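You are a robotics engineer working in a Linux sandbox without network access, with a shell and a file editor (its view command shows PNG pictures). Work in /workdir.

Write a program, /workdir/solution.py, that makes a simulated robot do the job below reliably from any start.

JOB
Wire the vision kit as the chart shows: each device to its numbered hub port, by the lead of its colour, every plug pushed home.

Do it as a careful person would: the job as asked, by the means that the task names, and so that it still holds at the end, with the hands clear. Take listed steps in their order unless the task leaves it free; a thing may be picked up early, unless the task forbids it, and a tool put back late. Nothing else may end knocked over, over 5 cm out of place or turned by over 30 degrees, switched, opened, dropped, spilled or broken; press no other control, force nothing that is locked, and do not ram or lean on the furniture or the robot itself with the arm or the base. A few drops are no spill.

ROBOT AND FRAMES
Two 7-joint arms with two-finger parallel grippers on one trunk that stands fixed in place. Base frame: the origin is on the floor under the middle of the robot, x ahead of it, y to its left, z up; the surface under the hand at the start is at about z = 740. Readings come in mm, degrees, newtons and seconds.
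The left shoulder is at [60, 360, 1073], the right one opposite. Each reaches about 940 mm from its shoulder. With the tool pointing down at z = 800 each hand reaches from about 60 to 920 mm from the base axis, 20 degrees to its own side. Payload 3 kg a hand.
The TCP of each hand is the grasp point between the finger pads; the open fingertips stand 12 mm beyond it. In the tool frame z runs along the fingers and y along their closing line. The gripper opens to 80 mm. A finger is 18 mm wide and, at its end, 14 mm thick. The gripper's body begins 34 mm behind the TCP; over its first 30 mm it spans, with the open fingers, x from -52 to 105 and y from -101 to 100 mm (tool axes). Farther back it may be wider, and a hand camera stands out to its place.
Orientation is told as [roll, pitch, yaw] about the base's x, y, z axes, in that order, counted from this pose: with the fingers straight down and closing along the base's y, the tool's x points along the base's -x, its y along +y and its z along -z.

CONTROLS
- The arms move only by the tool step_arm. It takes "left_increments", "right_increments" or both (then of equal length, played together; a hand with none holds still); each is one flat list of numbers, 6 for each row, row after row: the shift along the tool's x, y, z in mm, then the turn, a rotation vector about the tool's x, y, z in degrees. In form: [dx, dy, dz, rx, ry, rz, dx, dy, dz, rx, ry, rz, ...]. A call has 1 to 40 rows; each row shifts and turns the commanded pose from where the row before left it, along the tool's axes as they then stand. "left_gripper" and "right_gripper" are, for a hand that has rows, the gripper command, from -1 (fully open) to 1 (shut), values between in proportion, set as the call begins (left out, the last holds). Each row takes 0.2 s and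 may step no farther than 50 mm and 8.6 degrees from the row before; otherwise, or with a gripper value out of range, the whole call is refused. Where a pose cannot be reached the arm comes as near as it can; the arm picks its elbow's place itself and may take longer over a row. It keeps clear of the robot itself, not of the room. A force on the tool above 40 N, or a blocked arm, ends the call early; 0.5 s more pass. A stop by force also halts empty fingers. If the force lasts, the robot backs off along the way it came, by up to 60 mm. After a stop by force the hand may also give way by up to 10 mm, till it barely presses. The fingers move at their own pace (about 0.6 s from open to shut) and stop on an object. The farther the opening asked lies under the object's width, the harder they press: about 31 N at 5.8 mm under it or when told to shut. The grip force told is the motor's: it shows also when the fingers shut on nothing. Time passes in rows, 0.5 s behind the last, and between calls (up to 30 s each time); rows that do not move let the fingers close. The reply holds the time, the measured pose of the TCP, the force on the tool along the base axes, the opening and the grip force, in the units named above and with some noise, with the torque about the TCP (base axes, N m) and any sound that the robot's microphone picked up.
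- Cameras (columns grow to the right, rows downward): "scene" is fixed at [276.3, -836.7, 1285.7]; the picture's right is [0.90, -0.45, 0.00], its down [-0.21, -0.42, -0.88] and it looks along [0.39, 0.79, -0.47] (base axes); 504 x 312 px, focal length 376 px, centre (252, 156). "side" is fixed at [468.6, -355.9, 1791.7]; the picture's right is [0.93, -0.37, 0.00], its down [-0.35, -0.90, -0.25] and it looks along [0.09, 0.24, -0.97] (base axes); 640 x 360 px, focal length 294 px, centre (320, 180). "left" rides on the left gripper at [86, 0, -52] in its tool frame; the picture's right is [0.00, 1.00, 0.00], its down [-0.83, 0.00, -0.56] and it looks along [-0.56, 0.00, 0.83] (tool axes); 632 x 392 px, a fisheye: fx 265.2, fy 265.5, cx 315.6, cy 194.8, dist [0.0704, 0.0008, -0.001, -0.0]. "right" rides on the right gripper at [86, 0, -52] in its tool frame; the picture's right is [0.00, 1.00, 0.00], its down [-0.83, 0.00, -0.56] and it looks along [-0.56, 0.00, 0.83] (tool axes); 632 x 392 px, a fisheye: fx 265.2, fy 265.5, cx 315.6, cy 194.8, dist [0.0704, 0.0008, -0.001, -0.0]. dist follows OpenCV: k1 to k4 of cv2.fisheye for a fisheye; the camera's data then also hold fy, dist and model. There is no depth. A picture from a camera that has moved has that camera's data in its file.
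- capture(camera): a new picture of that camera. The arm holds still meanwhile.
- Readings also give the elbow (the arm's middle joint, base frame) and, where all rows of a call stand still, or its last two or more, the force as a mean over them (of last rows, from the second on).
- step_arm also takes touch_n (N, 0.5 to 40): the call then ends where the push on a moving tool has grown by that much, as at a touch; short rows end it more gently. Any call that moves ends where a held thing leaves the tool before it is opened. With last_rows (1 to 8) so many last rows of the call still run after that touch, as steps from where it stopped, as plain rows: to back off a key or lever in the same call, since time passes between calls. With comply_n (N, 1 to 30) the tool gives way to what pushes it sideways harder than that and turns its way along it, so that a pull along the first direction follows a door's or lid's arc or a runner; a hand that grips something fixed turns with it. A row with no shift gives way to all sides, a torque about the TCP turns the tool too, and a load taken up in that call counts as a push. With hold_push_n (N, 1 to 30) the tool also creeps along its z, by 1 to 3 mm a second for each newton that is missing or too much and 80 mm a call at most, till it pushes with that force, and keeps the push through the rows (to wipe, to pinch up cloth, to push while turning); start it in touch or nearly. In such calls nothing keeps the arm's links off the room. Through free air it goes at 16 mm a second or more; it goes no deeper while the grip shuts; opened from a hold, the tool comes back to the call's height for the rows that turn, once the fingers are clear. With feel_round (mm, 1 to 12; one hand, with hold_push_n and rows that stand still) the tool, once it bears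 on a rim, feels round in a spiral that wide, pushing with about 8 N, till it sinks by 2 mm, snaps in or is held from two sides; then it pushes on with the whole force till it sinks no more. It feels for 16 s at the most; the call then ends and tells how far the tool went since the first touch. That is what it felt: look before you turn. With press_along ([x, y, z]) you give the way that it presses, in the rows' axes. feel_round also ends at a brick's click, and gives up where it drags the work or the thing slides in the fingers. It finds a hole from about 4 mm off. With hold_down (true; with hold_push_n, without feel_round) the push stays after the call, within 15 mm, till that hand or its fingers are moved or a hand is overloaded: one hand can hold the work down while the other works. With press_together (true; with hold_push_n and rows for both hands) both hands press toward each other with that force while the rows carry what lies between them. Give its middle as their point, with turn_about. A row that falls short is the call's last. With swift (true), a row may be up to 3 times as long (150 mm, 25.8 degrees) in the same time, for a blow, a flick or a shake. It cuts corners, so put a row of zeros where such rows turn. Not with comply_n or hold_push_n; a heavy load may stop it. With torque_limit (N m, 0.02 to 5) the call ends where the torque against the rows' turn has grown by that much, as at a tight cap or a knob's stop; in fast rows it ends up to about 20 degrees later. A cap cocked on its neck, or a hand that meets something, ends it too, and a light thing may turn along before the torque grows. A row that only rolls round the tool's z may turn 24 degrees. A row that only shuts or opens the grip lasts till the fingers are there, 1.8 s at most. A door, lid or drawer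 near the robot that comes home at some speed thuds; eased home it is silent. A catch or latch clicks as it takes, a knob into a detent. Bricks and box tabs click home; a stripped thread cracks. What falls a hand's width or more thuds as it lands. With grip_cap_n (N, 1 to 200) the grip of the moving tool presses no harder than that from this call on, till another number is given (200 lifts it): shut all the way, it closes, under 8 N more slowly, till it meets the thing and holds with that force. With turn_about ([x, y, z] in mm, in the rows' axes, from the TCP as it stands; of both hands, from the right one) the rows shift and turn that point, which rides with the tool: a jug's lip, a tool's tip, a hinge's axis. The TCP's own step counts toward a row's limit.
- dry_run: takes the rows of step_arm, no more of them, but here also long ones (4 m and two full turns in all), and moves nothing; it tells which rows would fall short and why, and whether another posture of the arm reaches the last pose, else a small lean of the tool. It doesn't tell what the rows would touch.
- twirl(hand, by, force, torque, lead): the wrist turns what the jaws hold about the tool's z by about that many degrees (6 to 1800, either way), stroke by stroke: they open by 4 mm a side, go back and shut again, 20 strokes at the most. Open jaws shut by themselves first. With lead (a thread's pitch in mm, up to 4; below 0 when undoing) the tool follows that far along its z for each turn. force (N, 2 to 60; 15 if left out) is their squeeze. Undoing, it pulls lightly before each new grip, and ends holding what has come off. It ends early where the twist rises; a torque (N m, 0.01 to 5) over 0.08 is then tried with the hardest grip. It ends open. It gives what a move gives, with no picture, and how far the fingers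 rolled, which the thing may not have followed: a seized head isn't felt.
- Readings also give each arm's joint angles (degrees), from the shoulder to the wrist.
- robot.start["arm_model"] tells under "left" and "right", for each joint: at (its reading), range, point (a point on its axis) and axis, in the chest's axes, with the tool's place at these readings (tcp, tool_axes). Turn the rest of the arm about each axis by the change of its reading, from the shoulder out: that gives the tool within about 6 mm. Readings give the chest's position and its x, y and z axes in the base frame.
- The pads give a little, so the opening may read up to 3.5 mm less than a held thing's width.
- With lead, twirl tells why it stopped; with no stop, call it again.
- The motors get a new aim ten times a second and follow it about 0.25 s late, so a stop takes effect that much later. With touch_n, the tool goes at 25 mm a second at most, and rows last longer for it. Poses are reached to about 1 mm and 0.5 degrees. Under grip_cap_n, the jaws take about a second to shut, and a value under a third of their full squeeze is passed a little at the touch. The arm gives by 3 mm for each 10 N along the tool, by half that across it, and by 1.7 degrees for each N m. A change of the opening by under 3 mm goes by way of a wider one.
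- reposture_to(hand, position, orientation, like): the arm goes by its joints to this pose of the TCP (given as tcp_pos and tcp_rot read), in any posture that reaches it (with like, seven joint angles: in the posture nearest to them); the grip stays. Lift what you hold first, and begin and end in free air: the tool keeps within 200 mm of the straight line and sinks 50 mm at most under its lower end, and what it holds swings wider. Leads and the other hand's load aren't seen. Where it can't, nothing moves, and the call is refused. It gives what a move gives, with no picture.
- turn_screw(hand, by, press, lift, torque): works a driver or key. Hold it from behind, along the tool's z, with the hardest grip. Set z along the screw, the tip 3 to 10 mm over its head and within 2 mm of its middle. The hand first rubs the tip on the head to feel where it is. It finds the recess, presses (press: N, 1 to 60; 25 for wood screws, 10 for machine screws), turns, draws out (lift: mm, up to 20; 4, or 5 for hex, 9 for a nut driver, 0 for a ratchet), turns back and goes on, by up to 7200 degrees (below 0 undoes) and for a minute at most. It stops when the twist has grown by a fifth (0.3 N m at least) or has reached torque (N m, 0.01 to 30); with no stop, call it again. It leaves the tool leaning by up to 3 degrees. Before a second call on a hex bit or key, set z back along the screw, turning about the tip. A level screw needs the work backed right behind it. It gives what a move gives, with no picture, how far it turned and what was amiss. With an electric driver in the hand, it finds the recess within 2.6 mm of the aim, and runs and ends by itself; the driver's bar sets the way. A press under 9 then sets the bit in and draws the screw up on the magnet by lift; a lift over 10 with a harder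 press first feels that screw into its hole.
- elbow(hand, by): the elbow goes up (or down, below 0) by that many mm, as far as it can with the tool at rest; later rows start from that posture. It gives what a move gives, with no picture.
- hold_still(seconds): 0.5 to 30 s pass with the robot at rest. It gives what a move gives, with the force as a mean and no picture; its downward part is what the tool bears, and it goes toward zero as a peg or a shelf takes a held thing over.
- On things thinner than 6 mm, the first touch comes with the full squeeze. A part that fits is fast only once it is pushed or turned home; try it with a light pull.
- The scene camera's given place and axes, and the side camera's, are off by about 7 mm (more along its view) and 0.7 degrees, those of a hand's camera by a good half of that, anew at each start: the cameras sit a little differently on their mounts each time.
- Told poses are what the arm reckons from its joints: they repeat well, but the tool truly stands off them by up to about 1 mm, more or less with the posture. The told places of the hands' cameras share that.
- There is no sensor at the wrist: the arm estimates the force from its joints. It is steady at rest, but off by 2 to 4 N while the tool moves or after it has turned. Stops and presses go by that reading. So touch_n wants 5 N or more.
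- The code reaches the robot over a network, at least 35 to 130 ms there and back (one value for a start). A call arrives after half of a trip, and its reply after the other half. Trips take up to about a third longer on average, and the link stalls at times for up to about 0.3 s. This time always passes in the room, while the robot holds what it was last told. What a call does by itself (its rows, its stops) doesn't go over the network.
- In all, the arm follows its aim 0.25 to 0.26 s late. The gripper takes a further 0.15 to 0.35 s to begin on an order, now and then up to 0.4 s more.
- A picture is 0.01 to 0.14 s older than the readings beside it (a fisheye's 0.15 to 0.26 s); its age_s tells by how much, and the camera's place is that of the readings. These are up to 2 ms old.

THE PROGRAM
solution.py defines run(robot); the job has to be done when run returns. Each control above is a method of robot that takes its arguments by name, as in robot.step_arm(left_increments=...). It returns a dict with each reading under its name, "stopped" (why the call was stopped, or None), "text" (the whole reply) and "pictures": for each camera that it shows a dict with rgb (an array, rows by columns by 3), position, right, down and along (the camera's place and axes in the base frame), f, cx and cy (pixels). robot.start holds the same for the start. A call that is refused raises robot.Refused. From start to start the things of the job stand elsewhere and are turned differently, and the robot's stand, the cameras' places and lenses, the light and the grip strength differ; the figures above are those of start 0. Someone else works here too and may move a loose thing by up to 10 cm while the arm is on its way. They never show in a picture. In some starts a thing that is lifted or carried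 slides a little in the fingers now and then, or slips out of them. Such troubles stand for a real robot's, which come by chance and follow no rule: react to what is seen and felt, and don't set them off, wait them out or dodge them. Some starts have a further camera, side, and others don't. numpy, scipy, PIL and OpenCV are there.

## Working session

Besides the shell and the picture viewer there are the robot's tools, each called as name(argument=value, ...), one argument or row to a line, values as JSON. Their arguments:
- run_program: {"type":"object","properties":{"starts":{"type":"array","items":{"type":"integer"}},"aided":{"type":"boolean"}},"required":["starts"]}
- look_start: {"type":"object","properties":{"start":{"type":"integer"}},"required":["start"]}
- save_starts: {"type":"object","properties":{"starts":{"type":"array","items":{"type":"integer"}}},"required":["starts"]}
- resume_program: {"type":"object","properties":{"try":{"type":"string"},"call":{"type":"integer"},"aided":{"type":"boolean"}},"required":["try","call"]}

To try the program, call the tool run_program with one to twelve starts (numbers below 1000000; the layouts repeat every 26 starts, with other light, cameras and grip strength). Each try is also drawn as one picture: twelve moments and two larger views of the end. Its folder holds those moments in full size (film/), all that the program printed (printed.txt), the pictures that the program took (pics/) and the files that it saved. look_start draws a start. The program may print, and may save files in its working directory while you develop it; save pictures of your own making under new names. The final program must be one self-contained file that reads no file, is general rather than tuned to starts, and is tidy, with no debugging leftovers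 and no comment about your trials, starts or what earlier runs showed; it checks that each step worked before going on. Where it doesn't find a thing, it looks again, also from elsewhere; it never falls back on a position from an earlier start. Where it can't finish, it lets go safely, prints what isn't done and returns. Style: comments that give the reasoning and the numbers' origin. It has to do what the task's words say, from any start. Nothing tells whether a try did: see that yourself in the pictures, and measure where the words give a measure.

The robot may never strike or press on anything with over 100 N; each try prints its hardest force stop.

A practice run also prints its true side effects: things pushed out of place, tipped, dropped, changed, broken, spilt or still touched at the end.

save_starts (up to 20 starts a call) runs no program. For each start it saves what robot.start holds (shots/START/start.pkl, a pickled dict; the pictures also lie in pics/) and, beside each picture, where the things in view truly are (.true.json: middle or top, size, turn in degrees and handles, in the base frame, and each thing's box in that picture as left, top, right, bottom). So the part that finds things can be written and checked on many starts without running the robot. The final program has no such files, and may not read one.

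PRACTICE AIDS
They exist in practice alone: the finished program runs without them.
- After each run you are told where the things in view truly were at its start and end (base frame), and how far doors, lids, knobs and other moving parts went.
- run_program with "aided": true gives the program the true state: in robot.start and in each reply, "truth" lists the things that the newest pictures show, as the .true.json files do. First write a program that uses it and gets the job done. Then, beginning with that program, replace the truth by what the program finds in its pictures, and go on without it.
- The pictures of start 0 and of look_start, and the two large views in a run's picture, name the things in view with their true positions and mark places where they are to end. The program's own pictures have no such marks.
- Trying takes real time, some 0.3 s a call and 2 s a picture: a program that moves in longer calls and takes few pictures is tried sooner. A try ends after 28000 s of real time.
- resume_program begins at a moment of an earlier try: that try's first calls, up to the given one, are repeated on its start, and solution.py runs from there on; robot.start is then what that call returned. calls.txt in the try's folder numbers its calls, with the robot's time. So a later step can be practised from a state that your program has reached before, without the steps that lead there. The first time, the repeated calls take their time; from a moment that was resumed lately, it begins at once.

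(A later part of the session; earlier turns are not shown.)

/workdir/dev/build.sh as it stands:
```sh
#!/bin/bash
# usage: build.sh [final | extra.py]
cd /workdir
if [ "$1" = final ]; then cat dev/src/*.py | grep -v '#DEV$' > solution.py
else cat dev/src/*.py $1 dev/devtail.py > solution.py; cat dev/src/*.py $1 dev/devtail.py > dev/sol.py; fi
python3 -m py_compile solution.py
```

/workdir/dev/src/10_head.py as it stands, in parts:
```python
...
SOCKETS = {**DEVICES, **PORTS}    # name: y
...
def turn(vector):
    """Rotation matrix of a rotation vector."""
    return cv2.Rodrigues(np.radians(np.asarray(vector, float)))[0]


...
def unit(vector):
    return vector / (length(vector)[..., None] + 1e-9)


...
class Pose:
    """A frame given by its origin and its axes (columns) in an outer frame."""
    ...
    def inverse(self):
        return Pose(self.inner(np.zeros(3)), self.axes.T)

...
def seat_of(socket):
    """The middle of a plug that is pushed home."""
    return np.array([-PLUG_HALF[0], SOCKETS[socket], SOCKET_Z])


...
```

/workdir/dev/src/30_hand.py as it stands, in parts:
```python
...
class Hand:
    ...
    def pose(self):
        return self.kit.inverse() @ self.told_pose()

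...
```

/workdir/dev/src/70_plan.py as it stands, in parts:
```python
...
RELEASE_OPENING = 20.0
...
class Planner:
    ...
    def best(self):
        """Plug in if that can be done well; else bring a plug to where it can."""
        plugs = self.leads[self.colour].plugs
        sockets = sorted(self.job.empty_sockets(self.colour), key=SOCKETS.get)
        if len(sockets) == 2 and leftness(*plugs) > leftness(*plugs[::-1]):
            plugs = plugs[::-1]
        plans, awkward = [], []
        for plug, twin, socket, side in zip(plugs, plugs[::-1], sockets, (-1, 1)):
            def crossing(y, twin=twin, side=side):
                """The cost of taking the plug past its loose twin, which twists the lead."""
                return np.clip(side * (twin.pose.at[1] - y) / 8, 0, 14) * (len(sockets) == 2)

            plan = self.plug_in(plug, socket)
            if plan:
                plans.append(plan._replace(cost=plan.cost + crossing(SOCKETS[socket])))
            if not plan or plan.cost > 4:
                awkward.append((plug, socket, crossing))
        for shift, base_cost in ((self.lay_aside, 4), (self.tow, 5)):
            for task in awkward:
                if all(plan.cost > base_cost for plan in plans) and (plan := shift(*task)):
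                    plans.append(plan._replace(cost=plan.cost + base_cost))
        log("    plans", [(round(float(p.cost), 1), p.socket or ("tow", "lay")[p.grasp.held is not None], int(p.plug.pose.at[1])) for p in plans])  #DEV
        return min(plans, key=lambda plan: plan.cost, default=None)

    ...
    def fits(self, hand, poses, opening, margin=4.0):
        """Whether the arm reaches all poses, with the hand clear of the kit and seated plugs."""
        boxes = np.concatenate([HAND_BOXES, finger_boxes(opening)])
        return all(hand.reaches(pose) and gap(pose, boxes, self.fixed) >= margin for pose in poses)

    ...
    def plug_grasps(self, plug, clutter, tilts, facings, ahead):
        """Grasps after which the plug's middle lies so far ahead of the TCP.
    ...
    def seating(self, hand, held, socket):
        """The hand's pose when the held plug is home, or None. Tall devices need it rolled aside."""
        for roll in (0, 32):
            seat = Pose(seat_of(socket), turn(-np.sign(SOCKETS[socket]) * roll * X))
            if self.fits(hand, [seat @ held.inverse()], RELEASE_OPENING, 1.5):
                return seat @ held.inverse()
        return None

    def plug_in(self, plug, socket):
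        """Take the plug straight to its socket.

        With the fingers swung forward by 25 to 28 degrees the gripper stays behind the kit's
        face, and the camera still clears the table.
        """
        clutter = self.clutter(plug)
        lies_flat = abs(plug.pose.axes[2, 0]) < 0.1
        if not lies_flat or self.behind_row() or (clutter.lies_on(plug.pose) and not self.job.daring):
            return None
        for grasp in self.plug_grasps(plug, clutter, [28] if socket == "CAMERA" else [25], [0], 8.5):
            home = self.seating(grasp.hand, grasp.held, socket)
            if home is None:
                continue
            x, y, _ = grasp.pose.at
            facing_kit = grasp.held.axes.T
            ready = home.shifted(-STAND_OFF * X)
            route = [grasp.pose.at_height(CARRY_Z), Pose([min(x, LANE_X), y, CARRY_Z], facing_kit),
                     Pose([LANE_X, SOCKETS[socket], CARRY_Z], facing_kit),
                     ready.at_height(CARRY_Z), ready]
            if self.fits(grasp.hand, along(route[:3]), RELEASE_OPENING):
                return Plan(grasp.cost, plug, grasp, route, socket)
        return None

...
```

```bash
                return Plan(grasp.cost, plug, grasp, route, socket)
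        return None

    def behind_row(self):
        """Whether the lead runs behind the devices, where it would snag if it were lifted."""
        x, y, _ = self.leads[self.colour].points.T
        return len(np.unique(y[(x > 25) & (np.abs(y) > 135) & (np.abs(y) < ROW_END - 40)] // 5)) > 8

    def spot_costs(self, places, yaws, plug, socket, clutter):
        """How bad it would be to have the plug lie at each of these places and headings."""
        x, y, _ = places.T
        ways = np.column_stack([np.cos(np.radians(yaws)), np.sin(np.radians(yaws)), 0 * x])
        room = np.minimum(clutter.room(places - 8 * ways), clutter.room(places + 15 * ways) + 12)
        # The gripper is 204 mm wide: the more a plug points aside, the farther out it must lie.
        too_near = x + 45 + 0.7 * np.minimum(np.abs(yaws), 90)
        costs = (np.maximum(36 - room, 0) / 6 + np.maximum(too_near, 0) / 15 + (yaws / 70) ** 2
                 + np.maximum(-120 - x, 0) / 30 + length(places - plug.pose.at) / 120)
        if self.behind_row():
            # It comes out round the row's end if the plug is taken well beyond that.
            return costs + np.maximum(ROW_END + 160 - np.abs(y), 0) / 10
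        for anchor in self.anchors:
            costs += np.where(length(places - anchor) > SPAN, np.inf, 0)
        hands = [hand for hand in self.job.hands if hand.reaches(tool_pose(seat_of(socket), 0, 25))]
        for k in np.flatnonzero(costs < 12):
            reached = any(hand.reaches(tool_pose(places[k] - 25 * hand.side * Y, yaws[k] / 2, 25))
                          for hand in hands)
            costs[k] += 0 if reached else 4 + abs(y[k] - SOCKETS[socket]) / 60
        return costs

    def shift(self, plug, clutter, options):
        """The cheapest of the (cost, grasp, shift, turn) options that can be carried out."""
        for cost, grasp, shift, angle in sorted(options, key=lambda option: option[0])[:2500]:
            goal = Pose(grasp.pose.at + shift, turn(angle * Z) @ grasp.pose.axes)
            if cost + self.landing_cost(grasp.hand, goal, RELEASE_OPENING, clutter) == np.inf:
                continue
            # The lower a lead is carried, the less it lifts of what lies across it.
            for z in (25, 50, CARRY_Z):
                route = [grasp.pose.at_height(max(z, grasp.pose.at[2])), goal.at_height(z), goal]
                way = along(route[:2])
                loads = [pose @ grasp.held for pose in way if grasp.held]
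                if (self.fits(grasp.hand, way, RELEASE_OPENING)
                        and all(gap(load, PLUG_BOX[None], self.fixed) > 0 for load in loads)
                        and (z == CARRY_Z or all(clutter.pressed(pose, jaw_boxes(13), 2) < 3
                                                 for pose in way))):
                    return Plan(cost, plug, grasp, route, None)
        return None

    def laying_options(self, plug, socket, crossing, clutter, grasps):
        """For each grasp, the shifts and turns that lay the plug down at a free spot."""
        spots = lattice(range(-190, -50, 20), plug.pose.at[1] + np.arange(-300, 301, 20),
                        [PLUG_HALF[2]], range(-90, 91, 30))
        spots = spots[np.abs(spots[:, 1]) < 580]
        costs = (self.spot_costs(spots[:, :3], spots[:, 3], plug, socket, clutter)
                 + crossing(spots[:, 1]) / 2)
        options = []
        for grasp, k in itertools.product(grasps, np.argsort(costs)[:300]):
            lying = grasp.pose @ grasp.held
            angle = wrap(spots[k, 3] - heading(lying.axes[:, 0]))
            options.append((grasp.cost / 2 + costs[k] + abs(angle) / 150, grasp,
                            spots[k, :3] - lying.at, angle))
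        return options

    def lay_aside(self, plug, socket, crossing):
        """Take the plug any way round and lay it down where it is easier to take."""
        clutter = self.clutter(plug)
        if abs(plug.pose.axes[2, 0]) > 0.6 or (clutter.lies_on(plug.pose) and not self.job.daring):
            return None
        grasps = self.plug_grasps(plug, clutter, [12, 25, 0], [0, 180], 4.0)
        grasps = grasps[::len(grasps) // 10 + 1]
        return self.shift(plug, clutter, self.laying_options(plug, socket, crossing, clutter, grasps))

    def tow(self, plug, socket, crossing):
        """Draw a plug that the fingers can't get at into the open by its cord."""
        plans = []
        for k in range(3, min(len(plug.cord) - 2, 32), 3):
            at, clutter = plug.cord[k], self.clutter(plug, k + 10)
            yaw = heading(plug.cord[k - 2] - plug.cord[k + 2])
            # The fingertips go 0.7 mm below the table, which the arm gives way to with 2 N.
            grasps = self.grasps(
                [(k / 20 + abs(skew) / 50 + tilt / 30 + (wrap(yaw + facing + skew) / 130) ** 2,
                  tool_pose([*at[:2], max(table_height(tilt) - 0.7, at[2])], yaw + facing + skew, tilt),
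                  18 + 0.3 * abs(skew), None)
                 for tilt, facing, skew in lattice((0, 12), (0, 180), (0, -25, 25, -45, 45))], clutter)
            if not grasps:
                continue
            leg = (plug.pose.at - at) * [1, 1, 0]
            asides, lengths = lattice(range(-90, 91, 15), (35, 55, 80, 110)).T
            shifts = np.array([turn(aside * Z) @ unit(-leg) for aside in asides]) * lengths[:, None]
            # The stiff leg trails like a rod: it swings in behind the pull along a tractrix.
            swings = asides - 2 * np.degrees(np.arctan(
                np.tan(np.radians(asides / 2)) * np.exp(-lengths / (length(leg) + 40))))
            places = plug.pose.at - leg + shifts + [turn(swing * Z) @ leg for swing in swings]
            costs = (self.spot_costs(places, wrap(heading(plug.pose.axes[:, 0]) + swings), plug,
                                     socket, clutter)
                     + crossing(places[:, 1]) / 4 + (asides / 90) ** 2
                     + np.maximum(60 - BENCH_DEPTH - (at + shifts)[:, 0], 0) / 8)
            plans.append(self.shift(plug, clutter, [
                (grasp.cost + cost, grasp, shift, swing)
                for grasp in grasps[:4] for cost, shift, swing in zip(costs, shifts, swings)]))
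        return min(filter(None, plans), key=lambda plan: plan.cost, default=None)


E
cat > src/80_job.py <<'E'
# --------------------------------------------------------------------------------------------
# Doing the job
# --------------------------------------------------------------------------------------------

MOST_ACTIONS = 60    # twelve are needed at the least
PUSH_N = 20.0        # a plug snaps home with less


class Job:
    """What is known of the kit and the leads, and the steps that wire them."""

    def __init__(self, robot):
        # Until the kit is found, its frame only says which part of a picture is table.
        x, y, _ = np.mean([robot.start[f"{name}_tcp_pos"] for name in ("left", "right")], axis=0)
        self.hands = [Hand(robot, name, Pose([x + 230, y, TABLE_Z])) for name in ("left", "right")]
        self.first_views = [View(hand, robot.start["pictures"][hand.name]) for hand in self.hands]
        self.hand = None     # the one at work; the other is parked
        self.wiring = {}     # colour: its two sockets
        self.seated = {}     # socket: colour of the plug in it
        self.loose = {}      # colour: where its loose plugs were last seen
        self.tried = []      # the hand's pose at each grasp so far
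        self.daring = 0      # bits of other leads that the fingers may brush; grows when stuck

    def use(self, hand):
        if hand is not self.hand:
            for other in self.hands:
                if other is not hand:
                    other.park()
            self.hand = hand
        return hand

    def empty_sockets(self, colour):
        return [socket for socket in self.wiring[colour] if socket not in self.seated]

    # ---- Getting ready

    def find_kit(self):
        views = self.first_views
        for shift in ((0, 120, 40), (0, -240, 0), (80, 120, 40), None):
            found = locate_kit(views)
            if found:
                kit = self.hands[0].kit @ found
                for hand in self.hands:
                    hand.kit = kit
                return
            if shift:
                views = [hand.look_from(hand.pose().shifted(shift))
                         for hand in self.hands[::np.sign(shift[1])]]
        raise Trouble("the kit was not found")

    def calibrate_hand(self, hand):
        """Look at the sockets on the hand's side from four places, and calibrate on them."""
        self.use(hand)
        for nudge in ((0, 0, 0), (-15, 30, 15), (-30, -25, 30)):
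            spots = [tool_pose(np.add((x, hand.side * y, z), nudge), 0, tilt) for x, y, z, tilt in
                     ((-110, 200, 150, 10), (-60, 300, 100, 25), (-60, 180, 100, 25), (-60, 60, 100, 25))]
            views = [hand.look_from(spot) for spot in spots]
            before = hand.kit, hand.mount
            if calibrate(hand, views):
                return views
            hand.kit, hand.mount = before
        raise Trouble(f"the {hand.name} camera could not be calibrated")

    def read_wiring(self, views):
        """Read the name plates, then the chart, until two readings of it agree."""
        plates, readings = read_plates(views), []
        for z in (130, 80):
            plates = plates or read_plates([
                self.use(hand).look_from(tool_pose((-70, hand.side * y, z), 0, 20))
                for hand in self.hands for y in (340, 255, 170)])
        if not plates:
            raise Trouble("the name plates could not be read")
        for hand in self.hands:
            for x, y, z in ((0, 70, 290), (0, 20, 300), (-40, 130, 310), (30, 50, 320), (-70, 0, 300)):
                self.use(hand).rise()
                chart = read_chart(hand.look_from(tool_pose((x, hand.side * y, z), 0, 45)))
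                if chart and chart in readings:
                    self.wiring = {colour: (plates[name], port) for colour, (name, port) in chart.items()}
                    return
                readings.append(chart)
        raise Trouble("the chart could not be read")

    # ---- Looking at the leads

    def scan(self, x, y):
        """All leads, as three views round that spot of the table show them."""
        base_y = self.hand.kit.outer([x, y, 0])[1]
        hand = self.use(max(self.hands, key=lambda h: h.side * base_y + 70 * (h is self.hand)))
        hand.rise()
        # The camera is 86 mm behind the TCP and sees forward from straight below itself.
        x, y = np.clip(x + 10, -200, -45), np.clip(y, -480, 480)
        views = []
        for back, aside in ((0, 55), (90, 0), (0, -55)):
            pose = tool_pose((x - back, y + hand.side * aside, TRAVEL_Z))
            while not hand.reaches(pose):
                pose = pose.shifted([-5, 5 * hand.side, 0])
            views.append(hand.look_from(pose, opening=FULL_OPENING))
        hand.unwind()
        leads = {colour: Lead(views, colour) for colour in self.wiring}
        for socket, colour in list(self.seated.items()):
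            if abs(SOCKETS[socket] - y) < 150 and not leads[colour].fills(socket):
                log("LOST", socket)  #DEV
                del self.seated[socket]
        return leads

    def note_plugs(self, lead, y):
        """Bring up to date where the lead's plugs lie within the range of a scan."""
        elsewhere = [at for at in self.loose.get(lead.colour, []) if abs(at[1] - y) > 170]
        here = [plug.pose.at for plug in lead.plugs]
        elsewhere = [at for at in elsewhere if all(length(at - seen) > 25 for seen in here)]
        self.loose[lead.colour] = (here + elsewhere)[:len(self.empty_sockets(lead.colour))]

    def survey(self):
        """Look over the whole row, from the working hand's end."""
        for y in self.hand.side * np.array([310, 105, -105, -310]):
            for colour, lead in self.scan(-70, y).items():
                if self.empty_sockets(colour):
                    self.note_plugs(lead, y)

    def find(self, colour):
        """A scan that shows all loose plugs of that lead from near by, or None."""
        needed = len(self.empty_sockets(colour))
        known = self.loose.get(colour) or [seat_of(socket) for socket in self.empty_sockets(colour)]
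        spot = np.mean(known, axis=0)[:2]
        search = sorted(lattice((-60, -200), range(-450, 451, 180)), key=lambda at: length(at - spot))
        visited = []
        while True:
            leads = self.scan(*spot)
            visited.append(spot)
            self.note_plugs(leads[colour], spot[1])
            places = [plug.pose.at[:2] for plug in leads[colour].plugs[:needed]]
            middle = np.mean(places or [spot], axis=0)
            new = all(abs(middle[1] - y) > 70 or middle[0] < min(x, -55) - 70 for x, y in visited)
            if len(places) == needed and not new:
                return leads
            if not new and not search:
                return None
            spot = middle if new else search.pop(0)

    def order(self):
        """The unfinished leads, so that few loose plugs come to lie under a wired cord."""
        def burden(first, later):
            # A wired cord runs out from both plugs and meets itself in a V on the table.
            ends = [seat_of(socket) + BOOT_END * X for socket in self.wiring[first]]
            depth = np.sqrt(CORD_LENGTH ** 2 - length(ends[0] - ends[1]) ** 2) / 2
            legs = np.linspace(ends, np.mean(ends, axis=0) - 0.9 * depth * X, 20).reshape(-1, 3)
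            rooms = [length(legs[:, :2] - at[:2]).min() for at in self.loose.get(later, [])]
            half_wired = len(self.empty_sockets(later)) == 1
            return sum(np.clip(1.5 - room / 50, 0, 1) for room in rooms) + 9 * half_wired

        colours = [colour for colour in self.wiring if self.empty_sockets(colour)]
        burdens = {pair: burden(*pair) for pair in itertools.permutations(colours, 2)}
        return min(itertools.permutations(colours),
                   key=lambda order: sum(burdens[pair] for pair in itertools.combinations(order, 2)))

    # ---- Handling them

    def take(self, plan, lead):
        """Lower the hand and shut it. True if it holds the plug or cord."""
        _, hand, pose, opening, held = plan.grasp
        self.use(hand)
        self.tried.append(pose)
        view = hand.look_from(pose.at_height(TRAVEL_Z), pose.at_height(pose.at[2] + 75), opening=opening)
        target = plan.plug.pose.outer(PLUG_CORE) if held else plan.plug.cord[length(plan.plug.cord - pose.at) < 30]
        depths = view.depth_in(lead.colour, target)
        log("    hover", np.nanmean(depths), np.mean(depths < -2.5), np.isnan(depths).mean())  #DEV
        if np.mean(depths < -2.5) > 0.3:
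            return False    # it has been moved since the scan
        if not (hand.move(pose.shifted(22 * Z), speed=70, rest=0) and hand.move(pose, speed=25, touch_n=9)):
            log("    blocked at", hand.pose().at - pose.at, hand.reading("force"))  #DEV
            if length(hand.pose().at - pose.at) > 2.5:
                return False
        log("    down", hand.pose().at - pose.at, hand.reading("force"))  #DEV
        hand.grip(0)
        log("    grip", hand.opening(), hand.reading("finger_force"), hand.pose().at - pose.at, hand.reading("force"))  #DEV
        return hand.holds(held)

    def let_go(self, back=0.0):
        """Open a little and leave upward, so that the fingers hook nothing."""
        hand = self.hand
        hand.grip(max(RELEASE_OPENING, hand.opening() + 4))
        hand.move(hand.pose().shifted([-back, 0, 60]), speed=80, rest=0)
        hand.rise()

    def push_home(self, plan):
        """Feel for the hole with the pin and push. True if the plug snapped in."""
        hand, ready = plan.grasp.hand, plan.route[-1]
        for reach, rise in ((4, 0), (7, 0)):
            hand.play([STILL_ROW] * 3, hold_push_n=PUSH_N, feel_round=reach,
                      press_along=ready.axes[0].tolist())
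            hand.aim = hand.told_pose()
            sunk = (hand.pose().at - ready.at)[0] - STAND_OFF
            log("    push", hand.pose().at - ready.at - STAND_OFF * X, hand.opening(), hand.reading("force"), [v for k, v in hand.reply.items() if "first touch" in k])  #DEV
            if hand.heard("snap"):
                return True
            hand.move(ready.shifted(rise * Z), speed=40)
            if not hand.holds(plan.grasp.held):
                break
        return False

    def lay_down(self, plan, planner):
        """Lay a plug that didn't go in on the table, to take it afresh."""
        hand = plan.grasp.hand
        hand.move(*plan.route[-2:-4:-1], speed=80)
        grasp = plan.grasp._replace(pose=hand.pose())
        plug = plan.plug._replace(pose=grasp.pose @ grasp.held)
        others = {colour: lead for colour, lead in planner.leads.items() if colour != planner.colour}
        clutter = Clutter(others, planner.colour, plug.cord)
        way = planner.shift(plug, clutter, planner.laying_options(plug, plan.socket, np.zeros_like, clutter, [grasp]))
        self.set_down(way.route[1:] if way else [grasp.pose.shifted(-50 * X).at_height(z) for z in (CARRY_Z, 25)])

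    def set_down(self, route):
        if self.hand.move(*route[:-1], speed=90):
            self.hand.move(route[-1].shifted(1.5 * Z), speed=25, touch_n=8)
        self.let_go()

    def act(self, colour):
        """Do one thing toward wiring that lead. False if nothing can be done for it now."""
        leads = self.find(colour)
        planner = leads and Planner(self, leads, colour)
        plan = planner and planner.best()
        if leads: dev_scene(self, leads, colour, plan)  #DEV
        if not plan:
            return False
        hand = plan.grasp.hand
        if not self.take(plan, leads[colour]):
            log("FAILED take")  #DEV
            self.let_go()
        elif plan.socket is None:
            self.set_down(plan.route)
            self.loose[colour] = [at + (plan.route[-1].at - plan.grasp.pose.at) * (at is plan.plug.pose.at) for at in self.loose[colour]]
        else:
            hand.look_from(plan.route[0], speed=90)  #DEV
            carried = hand.move(*plan.route[:-2], speed=100)
            hand.look_from(); log("    carried", hand.opening(), hand.reading("force"))  #DEV
            carried = carried and hand.holds(True) and hand.move(*plan.route[-2:], speed=60, rest=2)
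            hand.look()  #DEV
            if carried and hand.holds(True) and self.push_home(plan):
                self.seated[plan.socket] = colour
                self.loose[colour] = [at for at in self.loose[colour] if at is not plan.plug.pose.at]
                self.let_go(back=20)
            elif hand.opening() > 3:
                log("FAILED push")  #DEV
                self.lay_down(plan, planner)
            else:
                log("FAILED dropped")  #DEV
                self.let_go(back=20)
        return True

    def wire(self):
        self.find_kit()
        self.read_wiring([view for hand in self.hands[::-1] for view in self.calibrate_hand(hand)])
        self.survey()
        for _ in range(MOST_ACTIONS):
            if not self.order():
                self.survey()
                if not self.order():
                    return
            log("order", self.order())  #DEV
            if any(self.act(colour) for colour in self.order()):
                self.daring = 0
            elif self.daring > 40:
                raise Trouble("the remaining plugs were not found or cannot be reached")
            else:
                self.daring += 15
        raise Trouble("too many attempts failed")

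    def finish(self):
        """Let go of what is held, clear the hands, and tell what isn't done."""
        for hand in self.hands:
            hand.park()
        missing = [f"{colour} plug in {socket}"
                   for colour in self.wiring for socket in self.empty_sockets(colour)]
        if missing or not self.wiring:
            print("Not done:", ", ".join(missing) or "no lead is wired")
        else:
            print("All twelve plugs are home as the chart shows.")


def run(robot):
    job = Job(robot)
    try:
        job.wire()
    except (Trouble, robot.Refused) as trouble:
        print("Stopped:", trouble)
    job.finish()
E
python3 - <<'E'
s=open('src/30_hand.py').read()
s=s.replace('''    def heard(self''','''    def holds(self, plug):
        """Whether the shut fingers stand as wide as a plug, or else a cord; the pads give 1 mm."""
        return 10.5 < self.opening() < 14.5 if plug else 1.5 < self.opening() < 6.5

    def heard(self''')
s=s.replace('''    def park(self):''','''    def rise(self):
        if self.pose().at[2] < TRAVEL_Z - 5:
            self.move(self.pose().at_height(TRAVEL_Z), rest=0)

    def park(self):''')
s=s.replace('''        here = self.pose()
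        if length(here.at - spot.at) > 10:
            self.move(here.at_height(max(here.at[2], 170)), spot, speed=240)
''','''        if length(self.pose().at - spot.at) > 10:
            self.rise()
            self.move(spot, speed=240)

''')
s=s.replace('STILL_ROW = [0.0] * 6\n','STILL_ROW = [0.0] * 6\nTRAVEL_Z = 170.0    # with the TCP this high the hand clears the whole kit\n')
open('src/30_hand.py','w').write(s)
s=open('src/70_plan.py').read()
s=s.replace("TRAVEL_Z = 170.0    # of the TCP: the hand clears the whole kit\n","")
open('src/70_plan.py','w').write(s)
s=open('src/10_head.py').read()
s=s.replace("KIT_PARTS = kit_parts()","PLUG_BOX = box((BOOT_END, PLUG_HALF[0] + PIN_LENGTH), (-7, 7), (-7, 7))\nKIT_PARTS = kit_parts()")
open('src/10_head.py','w').write(s)
s=open('src/70_plan.py').read()
s=s.replace("        plug_box = box((BOOT_END, PLUG_HALF[0]), (-7, 7), (-7, 7))\n","").replace("plug_box + seat","PLUG_BOX + seat")
open('src/70_plan.py','w').write(s)
s=open('src/60_leads.py').read()
s=s.replace('''    @cached_property
    def plugs''','''    def fills(self, socket):
        """Whether a plug of this lead sticks in that socket, or the views can't tell."""
        depths = np.array([view.depth_in(self.colour, seat_of(socket) + PLUG_CORE) for view in self.views])
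        log("    fills", socket, np.mean(depths < -2), np.mean(depths > 0)) if np.mean(depths < -2) > 0.05 or np.mean(depths > 0) < 0.3 else 0  #DEV
        return np.sum(depths < -2) <= np.sum(depths > 0) / 2

    @cached_property
    def plugs''')
open('src/60_leads.py','w').write(s)
s=open('devtail.py').read()
s=s.replace("_run = globals()","""_C={'red':(255,0,0),'yellow':(255,255,0),'green':(0,255,0),'blue':(0,140,255),'purple':(255,0,255),'white':(255,255,255)}
def dev_scene(job, leads, colour, plan, k=1.2):
    views = leads[colour].views; y0 = views[1].camera.at[1]
    W, H = int(520*k), int(400*k)
    P = lambda p: np.int32(np.stack([(y0+260-p[...,1])*k, (100-p[...,0])*k], -1).round())
    px = np.float32(views[1].project(lattice(100-np.arange(H)/k, y0+260-np.arange(W)/k, [2]))).reshape(H, W, 2)
    im = (cv2.remap(views[1].rgb, px, None, 1)*.7).astype(np.uint8)
    for b in [*KIT_BOXES, *(PLUG_BOX+seat_of(s) for s in job.seated)]: cv2.rectangle(im, *map(tuple, P(b).tolist()), (0,110,110))
    for c, l in leads.items():
        for p, q in zip(l.points, P(l.points).tolist()): cv2.circle(im, tuple(q), 0 if p[2] < 14 else 1, _C[c])
    for pl in leads[colour].plugs:
        cv2.polylines(im, [P(pl.pose.outer([[-13,6.5,0],[13,6.5,0],[22,0,0],[13,-6.5,0],[-13,-6.5,0]]))], True, (0,255,255))
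        for p in pl.cord[::3]: cv2.circle(im, tuple(P(p).tolist()), 3, (0,0,0))
    text = f'{len(_REC)} {colour} none'
    if plan:
        g = plan.grasp; kind = plan.socket or ('tow', 'lay')[g.held is not None]
        yaw = lambda p: round(float(wrap(heading(p.axes[:, 1])-90)))
        text = f'{len(_REC)} {colour} {kind} {g.hand.name} c{plan.cost:.1f}'
        log('ACT', text, g.pose.at, 'yaw', yaw(g.pose), 'tilt', round(float(np.degrees(np.arccos(-g.pose.axes[2,2])))), 'open', g.opening, '->', plan.route[-1].at, yaw(plan.route[-1]), 'z', plan.route[1].at[2])
        for pose, col in ((g.pose, (255,150,0)), (plan.route[-1], (150,150,255))):
            for lo, hi in [*finger_boxes(g.opening)[:2], *HAND_BOXES[[0,4]]][:4 if pose is g.pose else 2]:
                cv2.polylines(im, [cv2.convexHull(P(pose.outer(lattice(*zip(lo, hi)))))], True, col)
    else: log('NOPLAN', colour)
    cv2.putText(im, text, (4, H-8), 0, .6, (255,255,255), 1)
    cv2.imwrite(f'{_OUT}act_{len(_REC):04d}.jpg', im[..., ::-1], [1, 92])
_OUT = ''
_run = globals()""")
s=s.replace("""            if r.get('heard') or (r.get('stopped') and 'it sank' not in r['stopped']):""","""            if (r.get('heard') or r.get('stopped')) and not (r.get('heard') == 'snap' and 'it sank' in (r.get('stopped') or '')):""")
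s=s.replace("print('\\n' * 2100)","print('\\n' * 2100 + '.')")
open('devtail.py','w').write(s)
E
./build.sh
cat > t_plan.py <<'E'
from data import *
from sol import *
from mont import *
import time,glob,os
S._OUT='/tmp/'; ims=[]
W={'yellow':('LIGHT A','HUB 1'),'red':('CAMERA','HUB 3'),'white':('INFEED','HUB 4'),'green':('OUTFEED','HUB 2'),'purple':('ENCODER','HUB 5'),'blue':('LIGHT B','HUB 6')}
for s,n,k,c in [(0,'left',5,'green'),(0,'left',5,'yellow'),(3,'left',8,'red'),(20,'left',8,'red'),(22,'left',8,'red'),(20,'right',8,'blue')]:
    r,h,V=get(s); job=Job(r); job.hands=list(h.values()); job.hand=h[n]; job.wiring=W
    vs=V[n][k:k+3]; t=time.time(); L={c:Lead(vs,c) for c in COLOURS}
    p=Planner(job,L,c).best(); S.dev_scene(job,L,c,p); print(time.time()-t); ims.append(cv2.imread('/tmp/act_0000.jpg')[...,::-1])
save('a.png',grid(ims,3))
job.seated={s:0 for s in SOCKETS}
for so in SOCKETS:
    job.seated={s:0 for s in SOCKETS if s!=so}; P=Planner(job,L,c); t=28 if so=='CAMERA' else 25
    held=tool_pose([0,0,table_height(t)+.7],0,t).inverse()@plug_pose([8.5,0,6.5],0)
    print(so,[(q.at,round(gap(q,np.concatenate([HAND_BOXES,finger_boxes(20)]),P.fixed),1)) if (q:=P.seating(hh,held,so)) else None for hh in job.hands])
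E
python3 t_plan.py
```

```text
[0 0s]     green [(0.96, -15, 206, 7, 57, 2), (1.0, -55, 232, 6, 57, 2)] [275, 360]
[0 0s]     plans [(15.9, 'HUB 2', 232), (12.1, 'tow', 205)]
[0 0s] ACT 0 green tow left c12.1 [-108.1   60.2   12. ] yaw 26 tilt 0 open 18.0 -> [-205.9    9.7   12. ] 14 z 25.0
1.9699389934539795
[0 0s]     yellow [(0.93, -74, 150, 7, 14, 0), (0.69, -62, 103, 7, 14, 0)] [155, 170]
[0 0s]     plans [(2.0, 'LIGHT A', 150)]
[0 0s] ACT 0 yellow LIGHT A left c2.0 [-79.6 148.7  16.4] yaw -10 tilt 25 open 30.08 -> [-38.5 345.1  53.1] 0 z 80.0
1.9553539752960205
[0 0s]     red [(0.94, 25, 409, 7, 80, 1), (0.85, 72, 400, 7, 78, 0)] [10, 110]
[0 0s]     plans [(6.9, 'lay', 409)]
[0 0s] ACT 0 red lay left c6.9 [ 23.9 405.1  16.5] yaw -88 tilt 25 open 31.04 -> [-89.8 545.   16.1] -120 z 25.0
1.150998830795288
[0 0s]     red [(1.0, 22, 433, 7, 32, 1), (0.87, 47, 391, 7, 32, 1), (0.82, 47, 391, 7, 32, 1)] [205, 10]
[0 0s]     plans [(5.8, 'lay', 432), (7.2, 'tow', 432)]
[0 0s] ACT 0 red lay left c5.8 [ 21.3 431.9  13.5] yaw 56 tilt 0 open 36.08 -> [-72.2 469.2  13.4] 30 z 25.0
2.135481595993042
[0 0s]     red [(0.96, -13, 343, 7, 76, 1), (1.0, -60, 354, 7, 76, 0)] [185, 190]
[0 0s]     plans [(13.6, 'CAMERA', 354), (11.9, 'tow', 343)]
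[0 0s] ACT 0 red tow left c11.9 [-52.1 270.8  13.6] yaw -3 tilt 12 open 31.5 -> [-159.1  296.4   13.6] -43 z 25.0
1.7978949546813965
[0 0s]     blue [(1.0, -64, -172, 7, 39, 1), (1.0, -22, -198, 7, 37, 2)] [190, 180]
[0 0s]     plans [(0.2, 'HUB 6', -172)]
[0 0s] ACT 0 blue HUB 6 right c0.2 [ -70.4 -177.6   16.5] yaw 27 tilt 25 open 31.04 -> [-38.5 -85.   54.6] 0 z 80.0
1.1478919982910156
LIGHT A [(array([-21.5, 345.1,  53.1]), np.float64(3.7)), None]
CAMERA [None, None]
INFEED [(array([-21.5, 170. ,  54.6]), np.float64(8.3)), None]
OUTFEED [None, (array([ -21.5, -170. ,   54.6]), np.float64(8.3))]
ENCODER [None, (array([ -21.5, -255. ,   54.6]), np.float64(8.3))]
LIGHT B [None, (array([ -21.5, -345.1,   53.1]), np.float64(3.7))]
HUB 1 [(array([-21.5,  85. ,  54.6]), np.float64(2.5)), (array([-21.5,  85. ,  54.6]), np.float64(2.5))]
HUB 2 [(array([-21.5,  51. ,  54.6]), np.float64(2.5)), (array([-21.5,  51. ,  54.6]), np.float64(2.5))]
HUB 3 [(array([-21.5,  17. ,  54.6]), np.float64(2.5)), (array([-21.5,  17. ,  54.6]), np.float64(2.5))]
HUB 4 [(array([-21.5, -17. ,  54.6]), np.float64(2.5)), (array([-21.5, -17. ,  54.6]), np.float64(2.5))]
HUB 5 [(array([-21.5, -51. ,  54.6]), np.float64(2.5)), (array([-21.5, -51. ,  54.6]), np.float64(2.5))]
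HUB 6 [None, (array([-21.5, -85. ,  54.6]), np.float64(2.5))]
```

View /workdir/view/a.png

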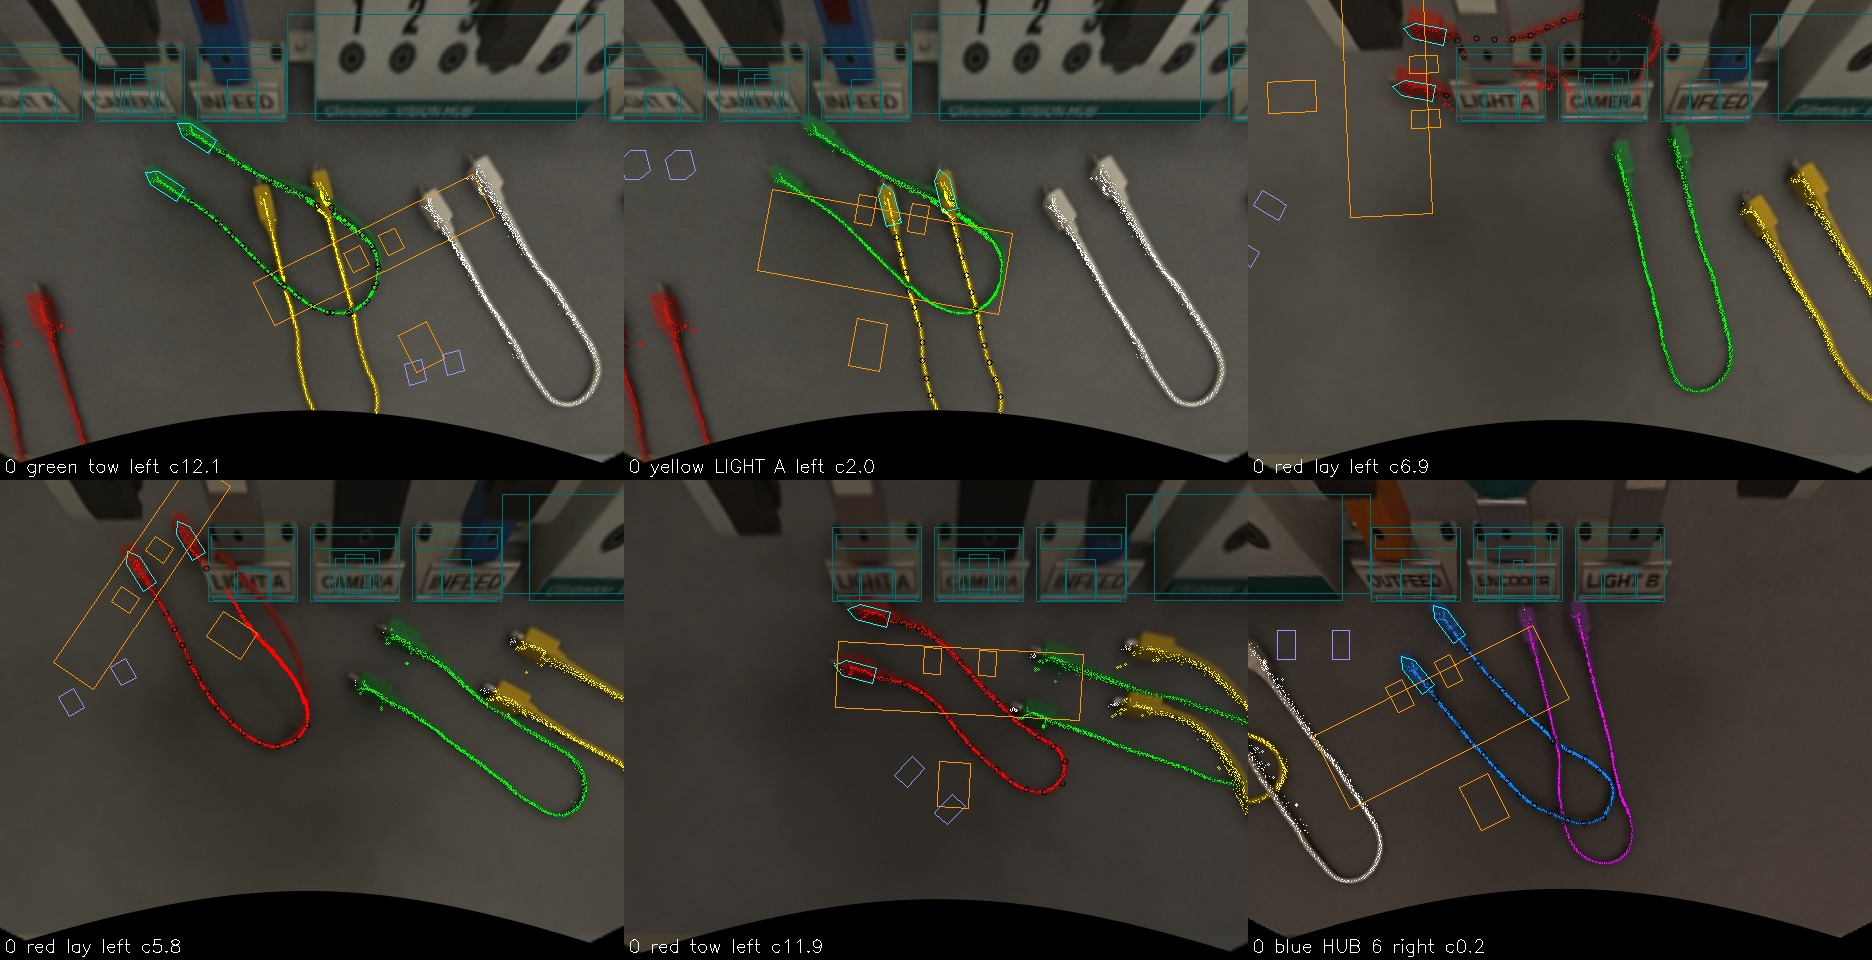

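```bash
cd /workdir/dev && python3 - <<'E'
s=open('src/70_plan.py').read()
a=s.index('            def crossing(y'); b=s.index('            plan = self.plug_in')
s=s[:a]+'''            def crossing(places, twin=twin, side=side):
                """The cost of taking the plug across its loose twin's leg, which twists the lead."""
                bend = twin.cord[:30][-1]
                beside = side * np.cross(unit(twin.pose.at - bend), places - bend)[..., 2]
                return np.clip((15 - beside) / 5, 0, 10) * (len(sockets) == 2)

'''+s[b:]
s=s.replace("crossing(SOCKETS[socket])","crossing(seat_of(socket))").replace("crossing(spots[:, 1])","crossing(spots[:, :3])").replace("crossing(places[:, 1])","crossing(places)")
s=s.replace('''        for grasp in self.plug_grasps(plug, clutter, [28] if socket == "CAMERA" else [25], [0], 8.5):
''','''        for grasp in (grasp for tilt, ahead in ((25, 8.5), (28, 10.5))
                      for grasp in self.plug_grasps(plug, clutter, [tilt], [0], ahead)):
''')
s=s.replace('''        for roll in (0, 32):
            seat = Pose(seat_of(socket), turn(-np.sign(SOCKETS[socket]) * roll * X))
            if self.fits(hand, [seat @ held.inverse()], RELEASE_OPENING, 1.5):
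                return seat @ held.inverse()
        return None
''','''        roll = -32 * np.sign(SOCKETS[socket]) * socket.startswith("LIGHT")
        home = Pose(seat_of(socket), turn(roll * X)) @ held.inverse()
        return home if self.fits(hand, [home], RELEASE_OPENING, 1.5) else None
''').replace('''home, or None. Tall devices need it rolled aside."""''','''home, or None if it doesn't fit there.

        At the tall lights the hand is rolled outward till its block passes beside them.
        """''')
open('src/70_plan.py','w').write(s)
s=open('src/80_job.py').read()
s=s.replace("np.zeros_like","lambda _: 0")
open('src/80_job.py','w').write(s)
E
./build.sh
```

```text
(no output)
```

run_program(
  starts=[0,1,2,3],
  aided=true,
)

```text
start 0: the program ran to its end; ended at 652 s after 425 calls; force stops 0; side effects: none; picture: runs/011_start0/film.png
truly, at the start (base frame, mm): yellow lead middle [609.0, -1.0, 743.0]; yellow plug middle [715.0, 50.0, 746.0], turned -76.0 degrees; yellow plug middle [727.0, 3.0, 746.0], turned -76.0 degrees; red lead middle [511.0, 226.0, 740.0]; red plug middle [617.0, 277.0, 746.0], turned -76.0 degrees; red plug middle [629.0, 231.0, 746.0], turned -76.0 degrees; white lead middle [628.0, -172.0, 743.0]; white plug middle [712.0, -89.0, 746.0], turned -57.0 degrees; white plug middle [738.0, -129.0, 746.0], turned -57.0 degrees; green lead middle [689.0, 25.0, 748.0]; green plug middle [734.0, 132.0, 746.0], turned -33.0 degrees; green plug middle [774.0, 106.0, 746.0], turned -33.0 degrees; purple lead middle [629.0, -439.0, 744.0]; purple plug middle [734.0, -383.0, 747.0], turned -75.0 degrees; purple plug middle [747.0, -430.0, 746.0], turned -72.0 degrees; blue lead middle [674.0, -377.0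, 743.0]
truly, at the end (base frame, mm): yellow lead middle [683.0, 110.0, 765.0]; yellow plug middle [775.0, 239.0, 785.0], turned -86.0 degrees; yellow plug middle [776.0, -15.0, 785.0], turned -90.0 degrees; red lead middle [679.0, 34.0, 767.0]; red plug middle [776.0, 155.0, 785.0], turned -90.0 degrees; red plug middle [776.0, -83.0, 785.0], turned -90.0 degrees; white lead middle [671.0, -24.0, 765.0]; white plug middle [776.0, 70.0, 785.0], turned -90.0 degrees; white plug middle [776.0, -117.0, 786.0], turned -90.0 degrees; green lead middle [676.0, -159.0, 765.0]; green plug middle [776.0, -49.0, 785.0], turned -90.0 degrees; green plug middle [776.0, -270.0, 785.0], turned -90.0 degrees; purple lead middle [674.0, -252.0, 763.0]; purple plug middle [776.0, -151.0, 785.0], turned -90.0 degrees; purple plug middle [776.0, -355.0, 785.0], turned -90.0 degrees; blue lead middle [683.0, -307.0, 768.0]
 grip 12.2 31.2 [-0.6 -0.6 -0.3] [ 0.3  0.8 -0.1]
[392 606s]     carried 12.1 [-0.7  1.5  1.5]
[395 614s]     push [ 1.9 -0.3 -0.4] 12.1 [-3.1  1.1  3.8] [[6.4, -0.1, 0.3]]
[404 624s]     fills INFEED 0.0 0.25
[410 630s]     fills INFEED 0.0 0.19
[410 630s]     fills HUB 4 0.0 0.29
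[417 640s]     fills HUB 4 0.0 0.29
All twelve plugs are home as the chart shows.
[425 652s] real 871.97 cpu 60.84




















































































































































































































































































































































































































































































































































































































































































































































































































































































































































































































































































































































































































































































































































































































































































































































































































































































































































































































































































































































































































































































































































































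.

start 1: the program ran to its end; ended at 701 s after 483 calls; force stops 2, the hardest at 40 N; side effects: none; picture: runs/011_start1/film.png
truly, at the start (base frame, mm): yellow lead middle [661.0, 75.0, 743.0]; yellow plug middle [691.0, 180.0, 746.0], turned -14.0 degrees; yellow plug middle [738.0, 169.0, 746.0], turned -14.0 degrees; red lead middle [571.0, 343.0, 743.0]; red plug middle [674.0, 401.0, 746.0], turned -72.0 degrees; red plug middle [689.0, 355.0, 746.0], turned -72.0 degrees; white lead middle [638.0, -36.0, 743.0]; white plug middle [703.0, 62.0, 746.0], turned -45.0 degrees; white plug middle [737.0, 28.0, 746.0], turned -45.0 degrees; green lead middle [560.0, 112.0, 743.0]; green plug middle [605.0, 221.0, 746.0], turned -34.0 degrees; green plug middle [645.0, 193.0, 746.0], turned -34.0 degrees; purple lead middle [607.0, -298.0, 743.0]; purple plug middle [699.0, -224.0, 746.0], turned -63.0 degrees; purple plug middle [721.0, -267.0, 746.0], turned -63.0 degrees; blue lead middle [621.0, -192.0, 743.0]
truly, at the end (base frame, mm): yellow lead middle [684.0, 264.0, 762.0]; yellow plug middle [775.0, 389.0, 785.0], turned -86.0 degrees; yellow plug middle [776.0, 135.0, 785.0], turned -90.0 degrees; red lead middle [679.0, 185.0, 769.0]; red plug middle [775.0, 305.0, 786.0], turned -90.0 degrees; red plug middle [776.0, 67.0, 785.0], turned -90.0 degrees; white lead middle [671.0, 124.0, 763.0]; white plug middle [776.0, 220.0, 785.0], turned -89.0 degrees; white plug middle [776.0, 33.0, 785.0], turned -90.0 degrees; green lead middle [718.0, -21.0, 772.0]; green plug middle [776.0, 101.0, 785.0], turned -89.0 degrees; green plug middle [775.0, -120.0, 786.0], turned -90.0 degrees; purple lead middle [721.0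, -93.0, 765.0]; purple plug middle [776.0, -1.0, 786.0], turned -90.0 degrees; purple plug middle [776.0, -205.0, 785.0], turned -90.0 degrees; blue lead middle [684.0, -160.0, 763.0]
 grip 12.6 21.7 [-0.1  1.  -0.8] [ 0.  -0.8 -1. ]
[451 661s]     carried 12.6 [ 0.5 -1.2 -0.6]
[454 667s]     push [-0.   0.2  0.4] 12.6 [-1.5 -1.4  0.4] [[6.3, -0.4, 0.1]]
[463 676s]     fills INFEED 0.0 0.25
[469 681s]     fills INFEED 0.0 0.19
[469 681s]     fills HUB 4 0.0 0.29
[476 692s]     fills HUB 4 0.0 0.29
All twelve plugs are home as the chart shows.
[483 701s] real 957.27 cpu 69.97

























































































































































































































































































































































































































































































































































































































































































































































































































































































































































































































































































































































































































































































































































































































































































































































































































































































































































































































































































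


























































































































































































































































































.

start 2: the program ran to its end; ended at 951 s after 604 calls; force stops 2, the hardest at 40 N; side effects: none; picture: runs/011_start2/film.png
truly, at the start (base frame, mm): yellow lead middle [646.0, 43.0, 743.0]; yellow plug middle [698.0, 146.0, 746.0], turned -34.0 degrees; yellow plug middle [738.0, 119.0, 746.0], turned -35.0 degrees; red lead middle [574.0, 259.0, 743.0]; red plug middle [583.0, 377.0, 746.0], turned -16.0 degrees; red plug middle [629.0, 363.0, 746.0], turned -16.0 degrees; white lead middle [630.0, -63.0, 743.0]; white plug middle [686.0, 41.0, 746.0], turned -40.0 degrees; white plug middle [723.0, 10.0, 746.0], turned -40.0 degrees; green lead middle [663.0, 179.0, 743.0]; green plug middle [742.0, 268.0, 746.0], turned -53.0 degrees; green plug middle [770.0, 229.0, 747.0], turned -53.0 degrees; purple lead middle [605.0, -279.0, 743.0]; purple plug middle [695.0, -202.0, 746.0], turned -60.0 degrees; purple plug middle [716.0, -243.0, 746.0], turned -63.0 degrees; blue lead middle [665.0, -175.0, 743.0]
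truly, at the end (base frame, mm): yellow lead middle [695.0, 236.0, 767.0]; yellow plug middle [775.0, 389.0, 785.0], turned -87.0 degrees; yellow plug middle [776.0, 135.0, 785.0], turned -90.0 degrees; red lead middle [679.0, 184.0, 768.0]; red plug middle [776.0, 305.0, 785.0], turned -90.0 degrees; red plug middle [776.0, 67.0, 785.0], turned -90.0 degrees; white lead middle [680.0, 110.0, 763.0]; white plug middle [775.0, 219.0, 785.0], turned -87.0 degrees; white plug middle [776.0, 33.0, 785.0], turned -90.0 degrees; green lead middle [700.0, 30.0, 771.0]; green plug middle [775.0, 102.0, 785.0], turned -94.0 degrees; green plug middle [776.0, -119.0, 785.0], turned -92.0 degrees; purple lead middle [676.0, -95.0, 761.0]; purple plug middle [776.0, -1.0, 785.0], turned -90.0 degrees; purple plug middle [776.0, -205.0, 785.0], turned -89.0 degrees; blue lead middle [683.0, -158.0, 766.0]
ed 12.0 [-3.3 -0.9 -2.6]
[572 909s]     push [-1.3  0.4  0.6] 12.0 [-4.7  0.1 -2.8] [[6.9, 0.2, 0.6]]
[582 920s]     fills INFEED 0.0 0.17
[588 926s]     fills INFEED 0.0 0.17
[588 926s]     fills HUB 4 0.0 0.29
[596 936s] REFUSED reposture_to it found no way there; nothing moved
[596 936s]     fills HUB 4 0.0 0.22
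All twelve plugs are home as the chart shows.
[604 951s] real 1248.16 cpu 108.87




















































































































































































































































































































































































































































































































































































































































































































































































































































































































































































































































































































































































































































































































































































































































































































































































































































































































































































































































































































































































































































































































































































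.

start 3: the program ran to its end; ended at 1381 s after 1087 calls; force stops 2, the hardest at 40 N; side effects: none; picture: runs/011_start3/film.png
truly, at the start (base frame, mm): yellow lead middle [623.0, 96.0, 743.0]; yellow plug middle [707.0, 179.0, 746.0], turned -57.0 degrees; yellow plug middle [733.0, 138.0, 746.0], turned -57.0 degrees; red lead middle [844.0, 341.0, 746.0]; red plug middle [814.0, 459.0, 747.0], turned -11.0 degrees; red plug middle [861.0, 449.0, 746.0], turned -11.0 degrees; white lead middle [596.0, -49.0, 743.0]; white plug middle [681.0, 33.0, 746.0], turned -58.0 degrees; white plug middle [707.0, -7.0, 746.0], turned -58.0 degrees; green lead middle [645.0, 237.0, 743.0]; green plug middle [751.0, 290.0, 746.0], turned -75.0 degrees; green plug middle [763.0, 244.0, 746.0], turned -75.0 degrees; purple lead middle [685.0, -312.0, 743.0]; purple plug middle [732.0, -203.0, 746.0], turned -35.0 degrees; purple plug middle [771.0, -231.0, 746.0], turned -35.0 degrees; blue lead middle [634.0, -194.0, 743.0]
truly, at the end (base frame, mm): yellow lead middle [697.0, 231.0, 770.0]; yellow plug middle [775.0, 388.0, 785.0], turned -85.0 degrees; yellow plug middle [776.0, 135.0, 785.0], turned -90.0 degrees; red lead middle [767.0, 453.0, 750.0]; red plug middle [713.0, 631.0, 746.0], turned -174.0 degrees; white lead middle [677.0, 111.0, 771.0]; white plug middle [775.0, 219.0, 785.0], turned -87.0 degrees; white plug middle [776.0, 33.0, 785.0], turned -90.0 degrees; green lead middle [699.0, 30.0, 771.0]; green plug middle [774.0, 102.0, 785.0], turned -93.0 degrees; green plug middle [776.0, -119.0, 785.0], turned -92.0 degrees; purple lead middle [676.0, -102.0, 763.0]; purple plug middle [776.0, -1.0, 785.0],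 turned -89.0 degrees; purple plug middle [776.0, -205.0, 785.0], turned -91.0 degrees; blue lead middle [687.0, -143.0, 764.0]; blue plug middle [775.0, -34.0, 785.0], turned -93.0 degrees
19, 6, -76, 0), (0.64, -78, 581, 6, 69, 3)] [75]
[1055 1346s]     red [] []
[1061 1352s]     fills HUB 4 0.0 0.0
[1061 1352s]     red [] []
[1067 1358s]     red [] []
[1074 1367s]     red [] []
[1080 1373s]     red [] []
[1086 1379s]     red [] []
Stopped: the remaining plugs were not found or cannot be reached
Not done: red plug in CAMERA, red plug in HUB 3
[1087 1381s] real 1602.31 cpu 167.28




















































































































































































































































































































































































































































































































































































































































































































































































































































































































































































































































































































































































































































































































































































































































































































































































































































































































































































































































































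































































































































































































































































































.
```

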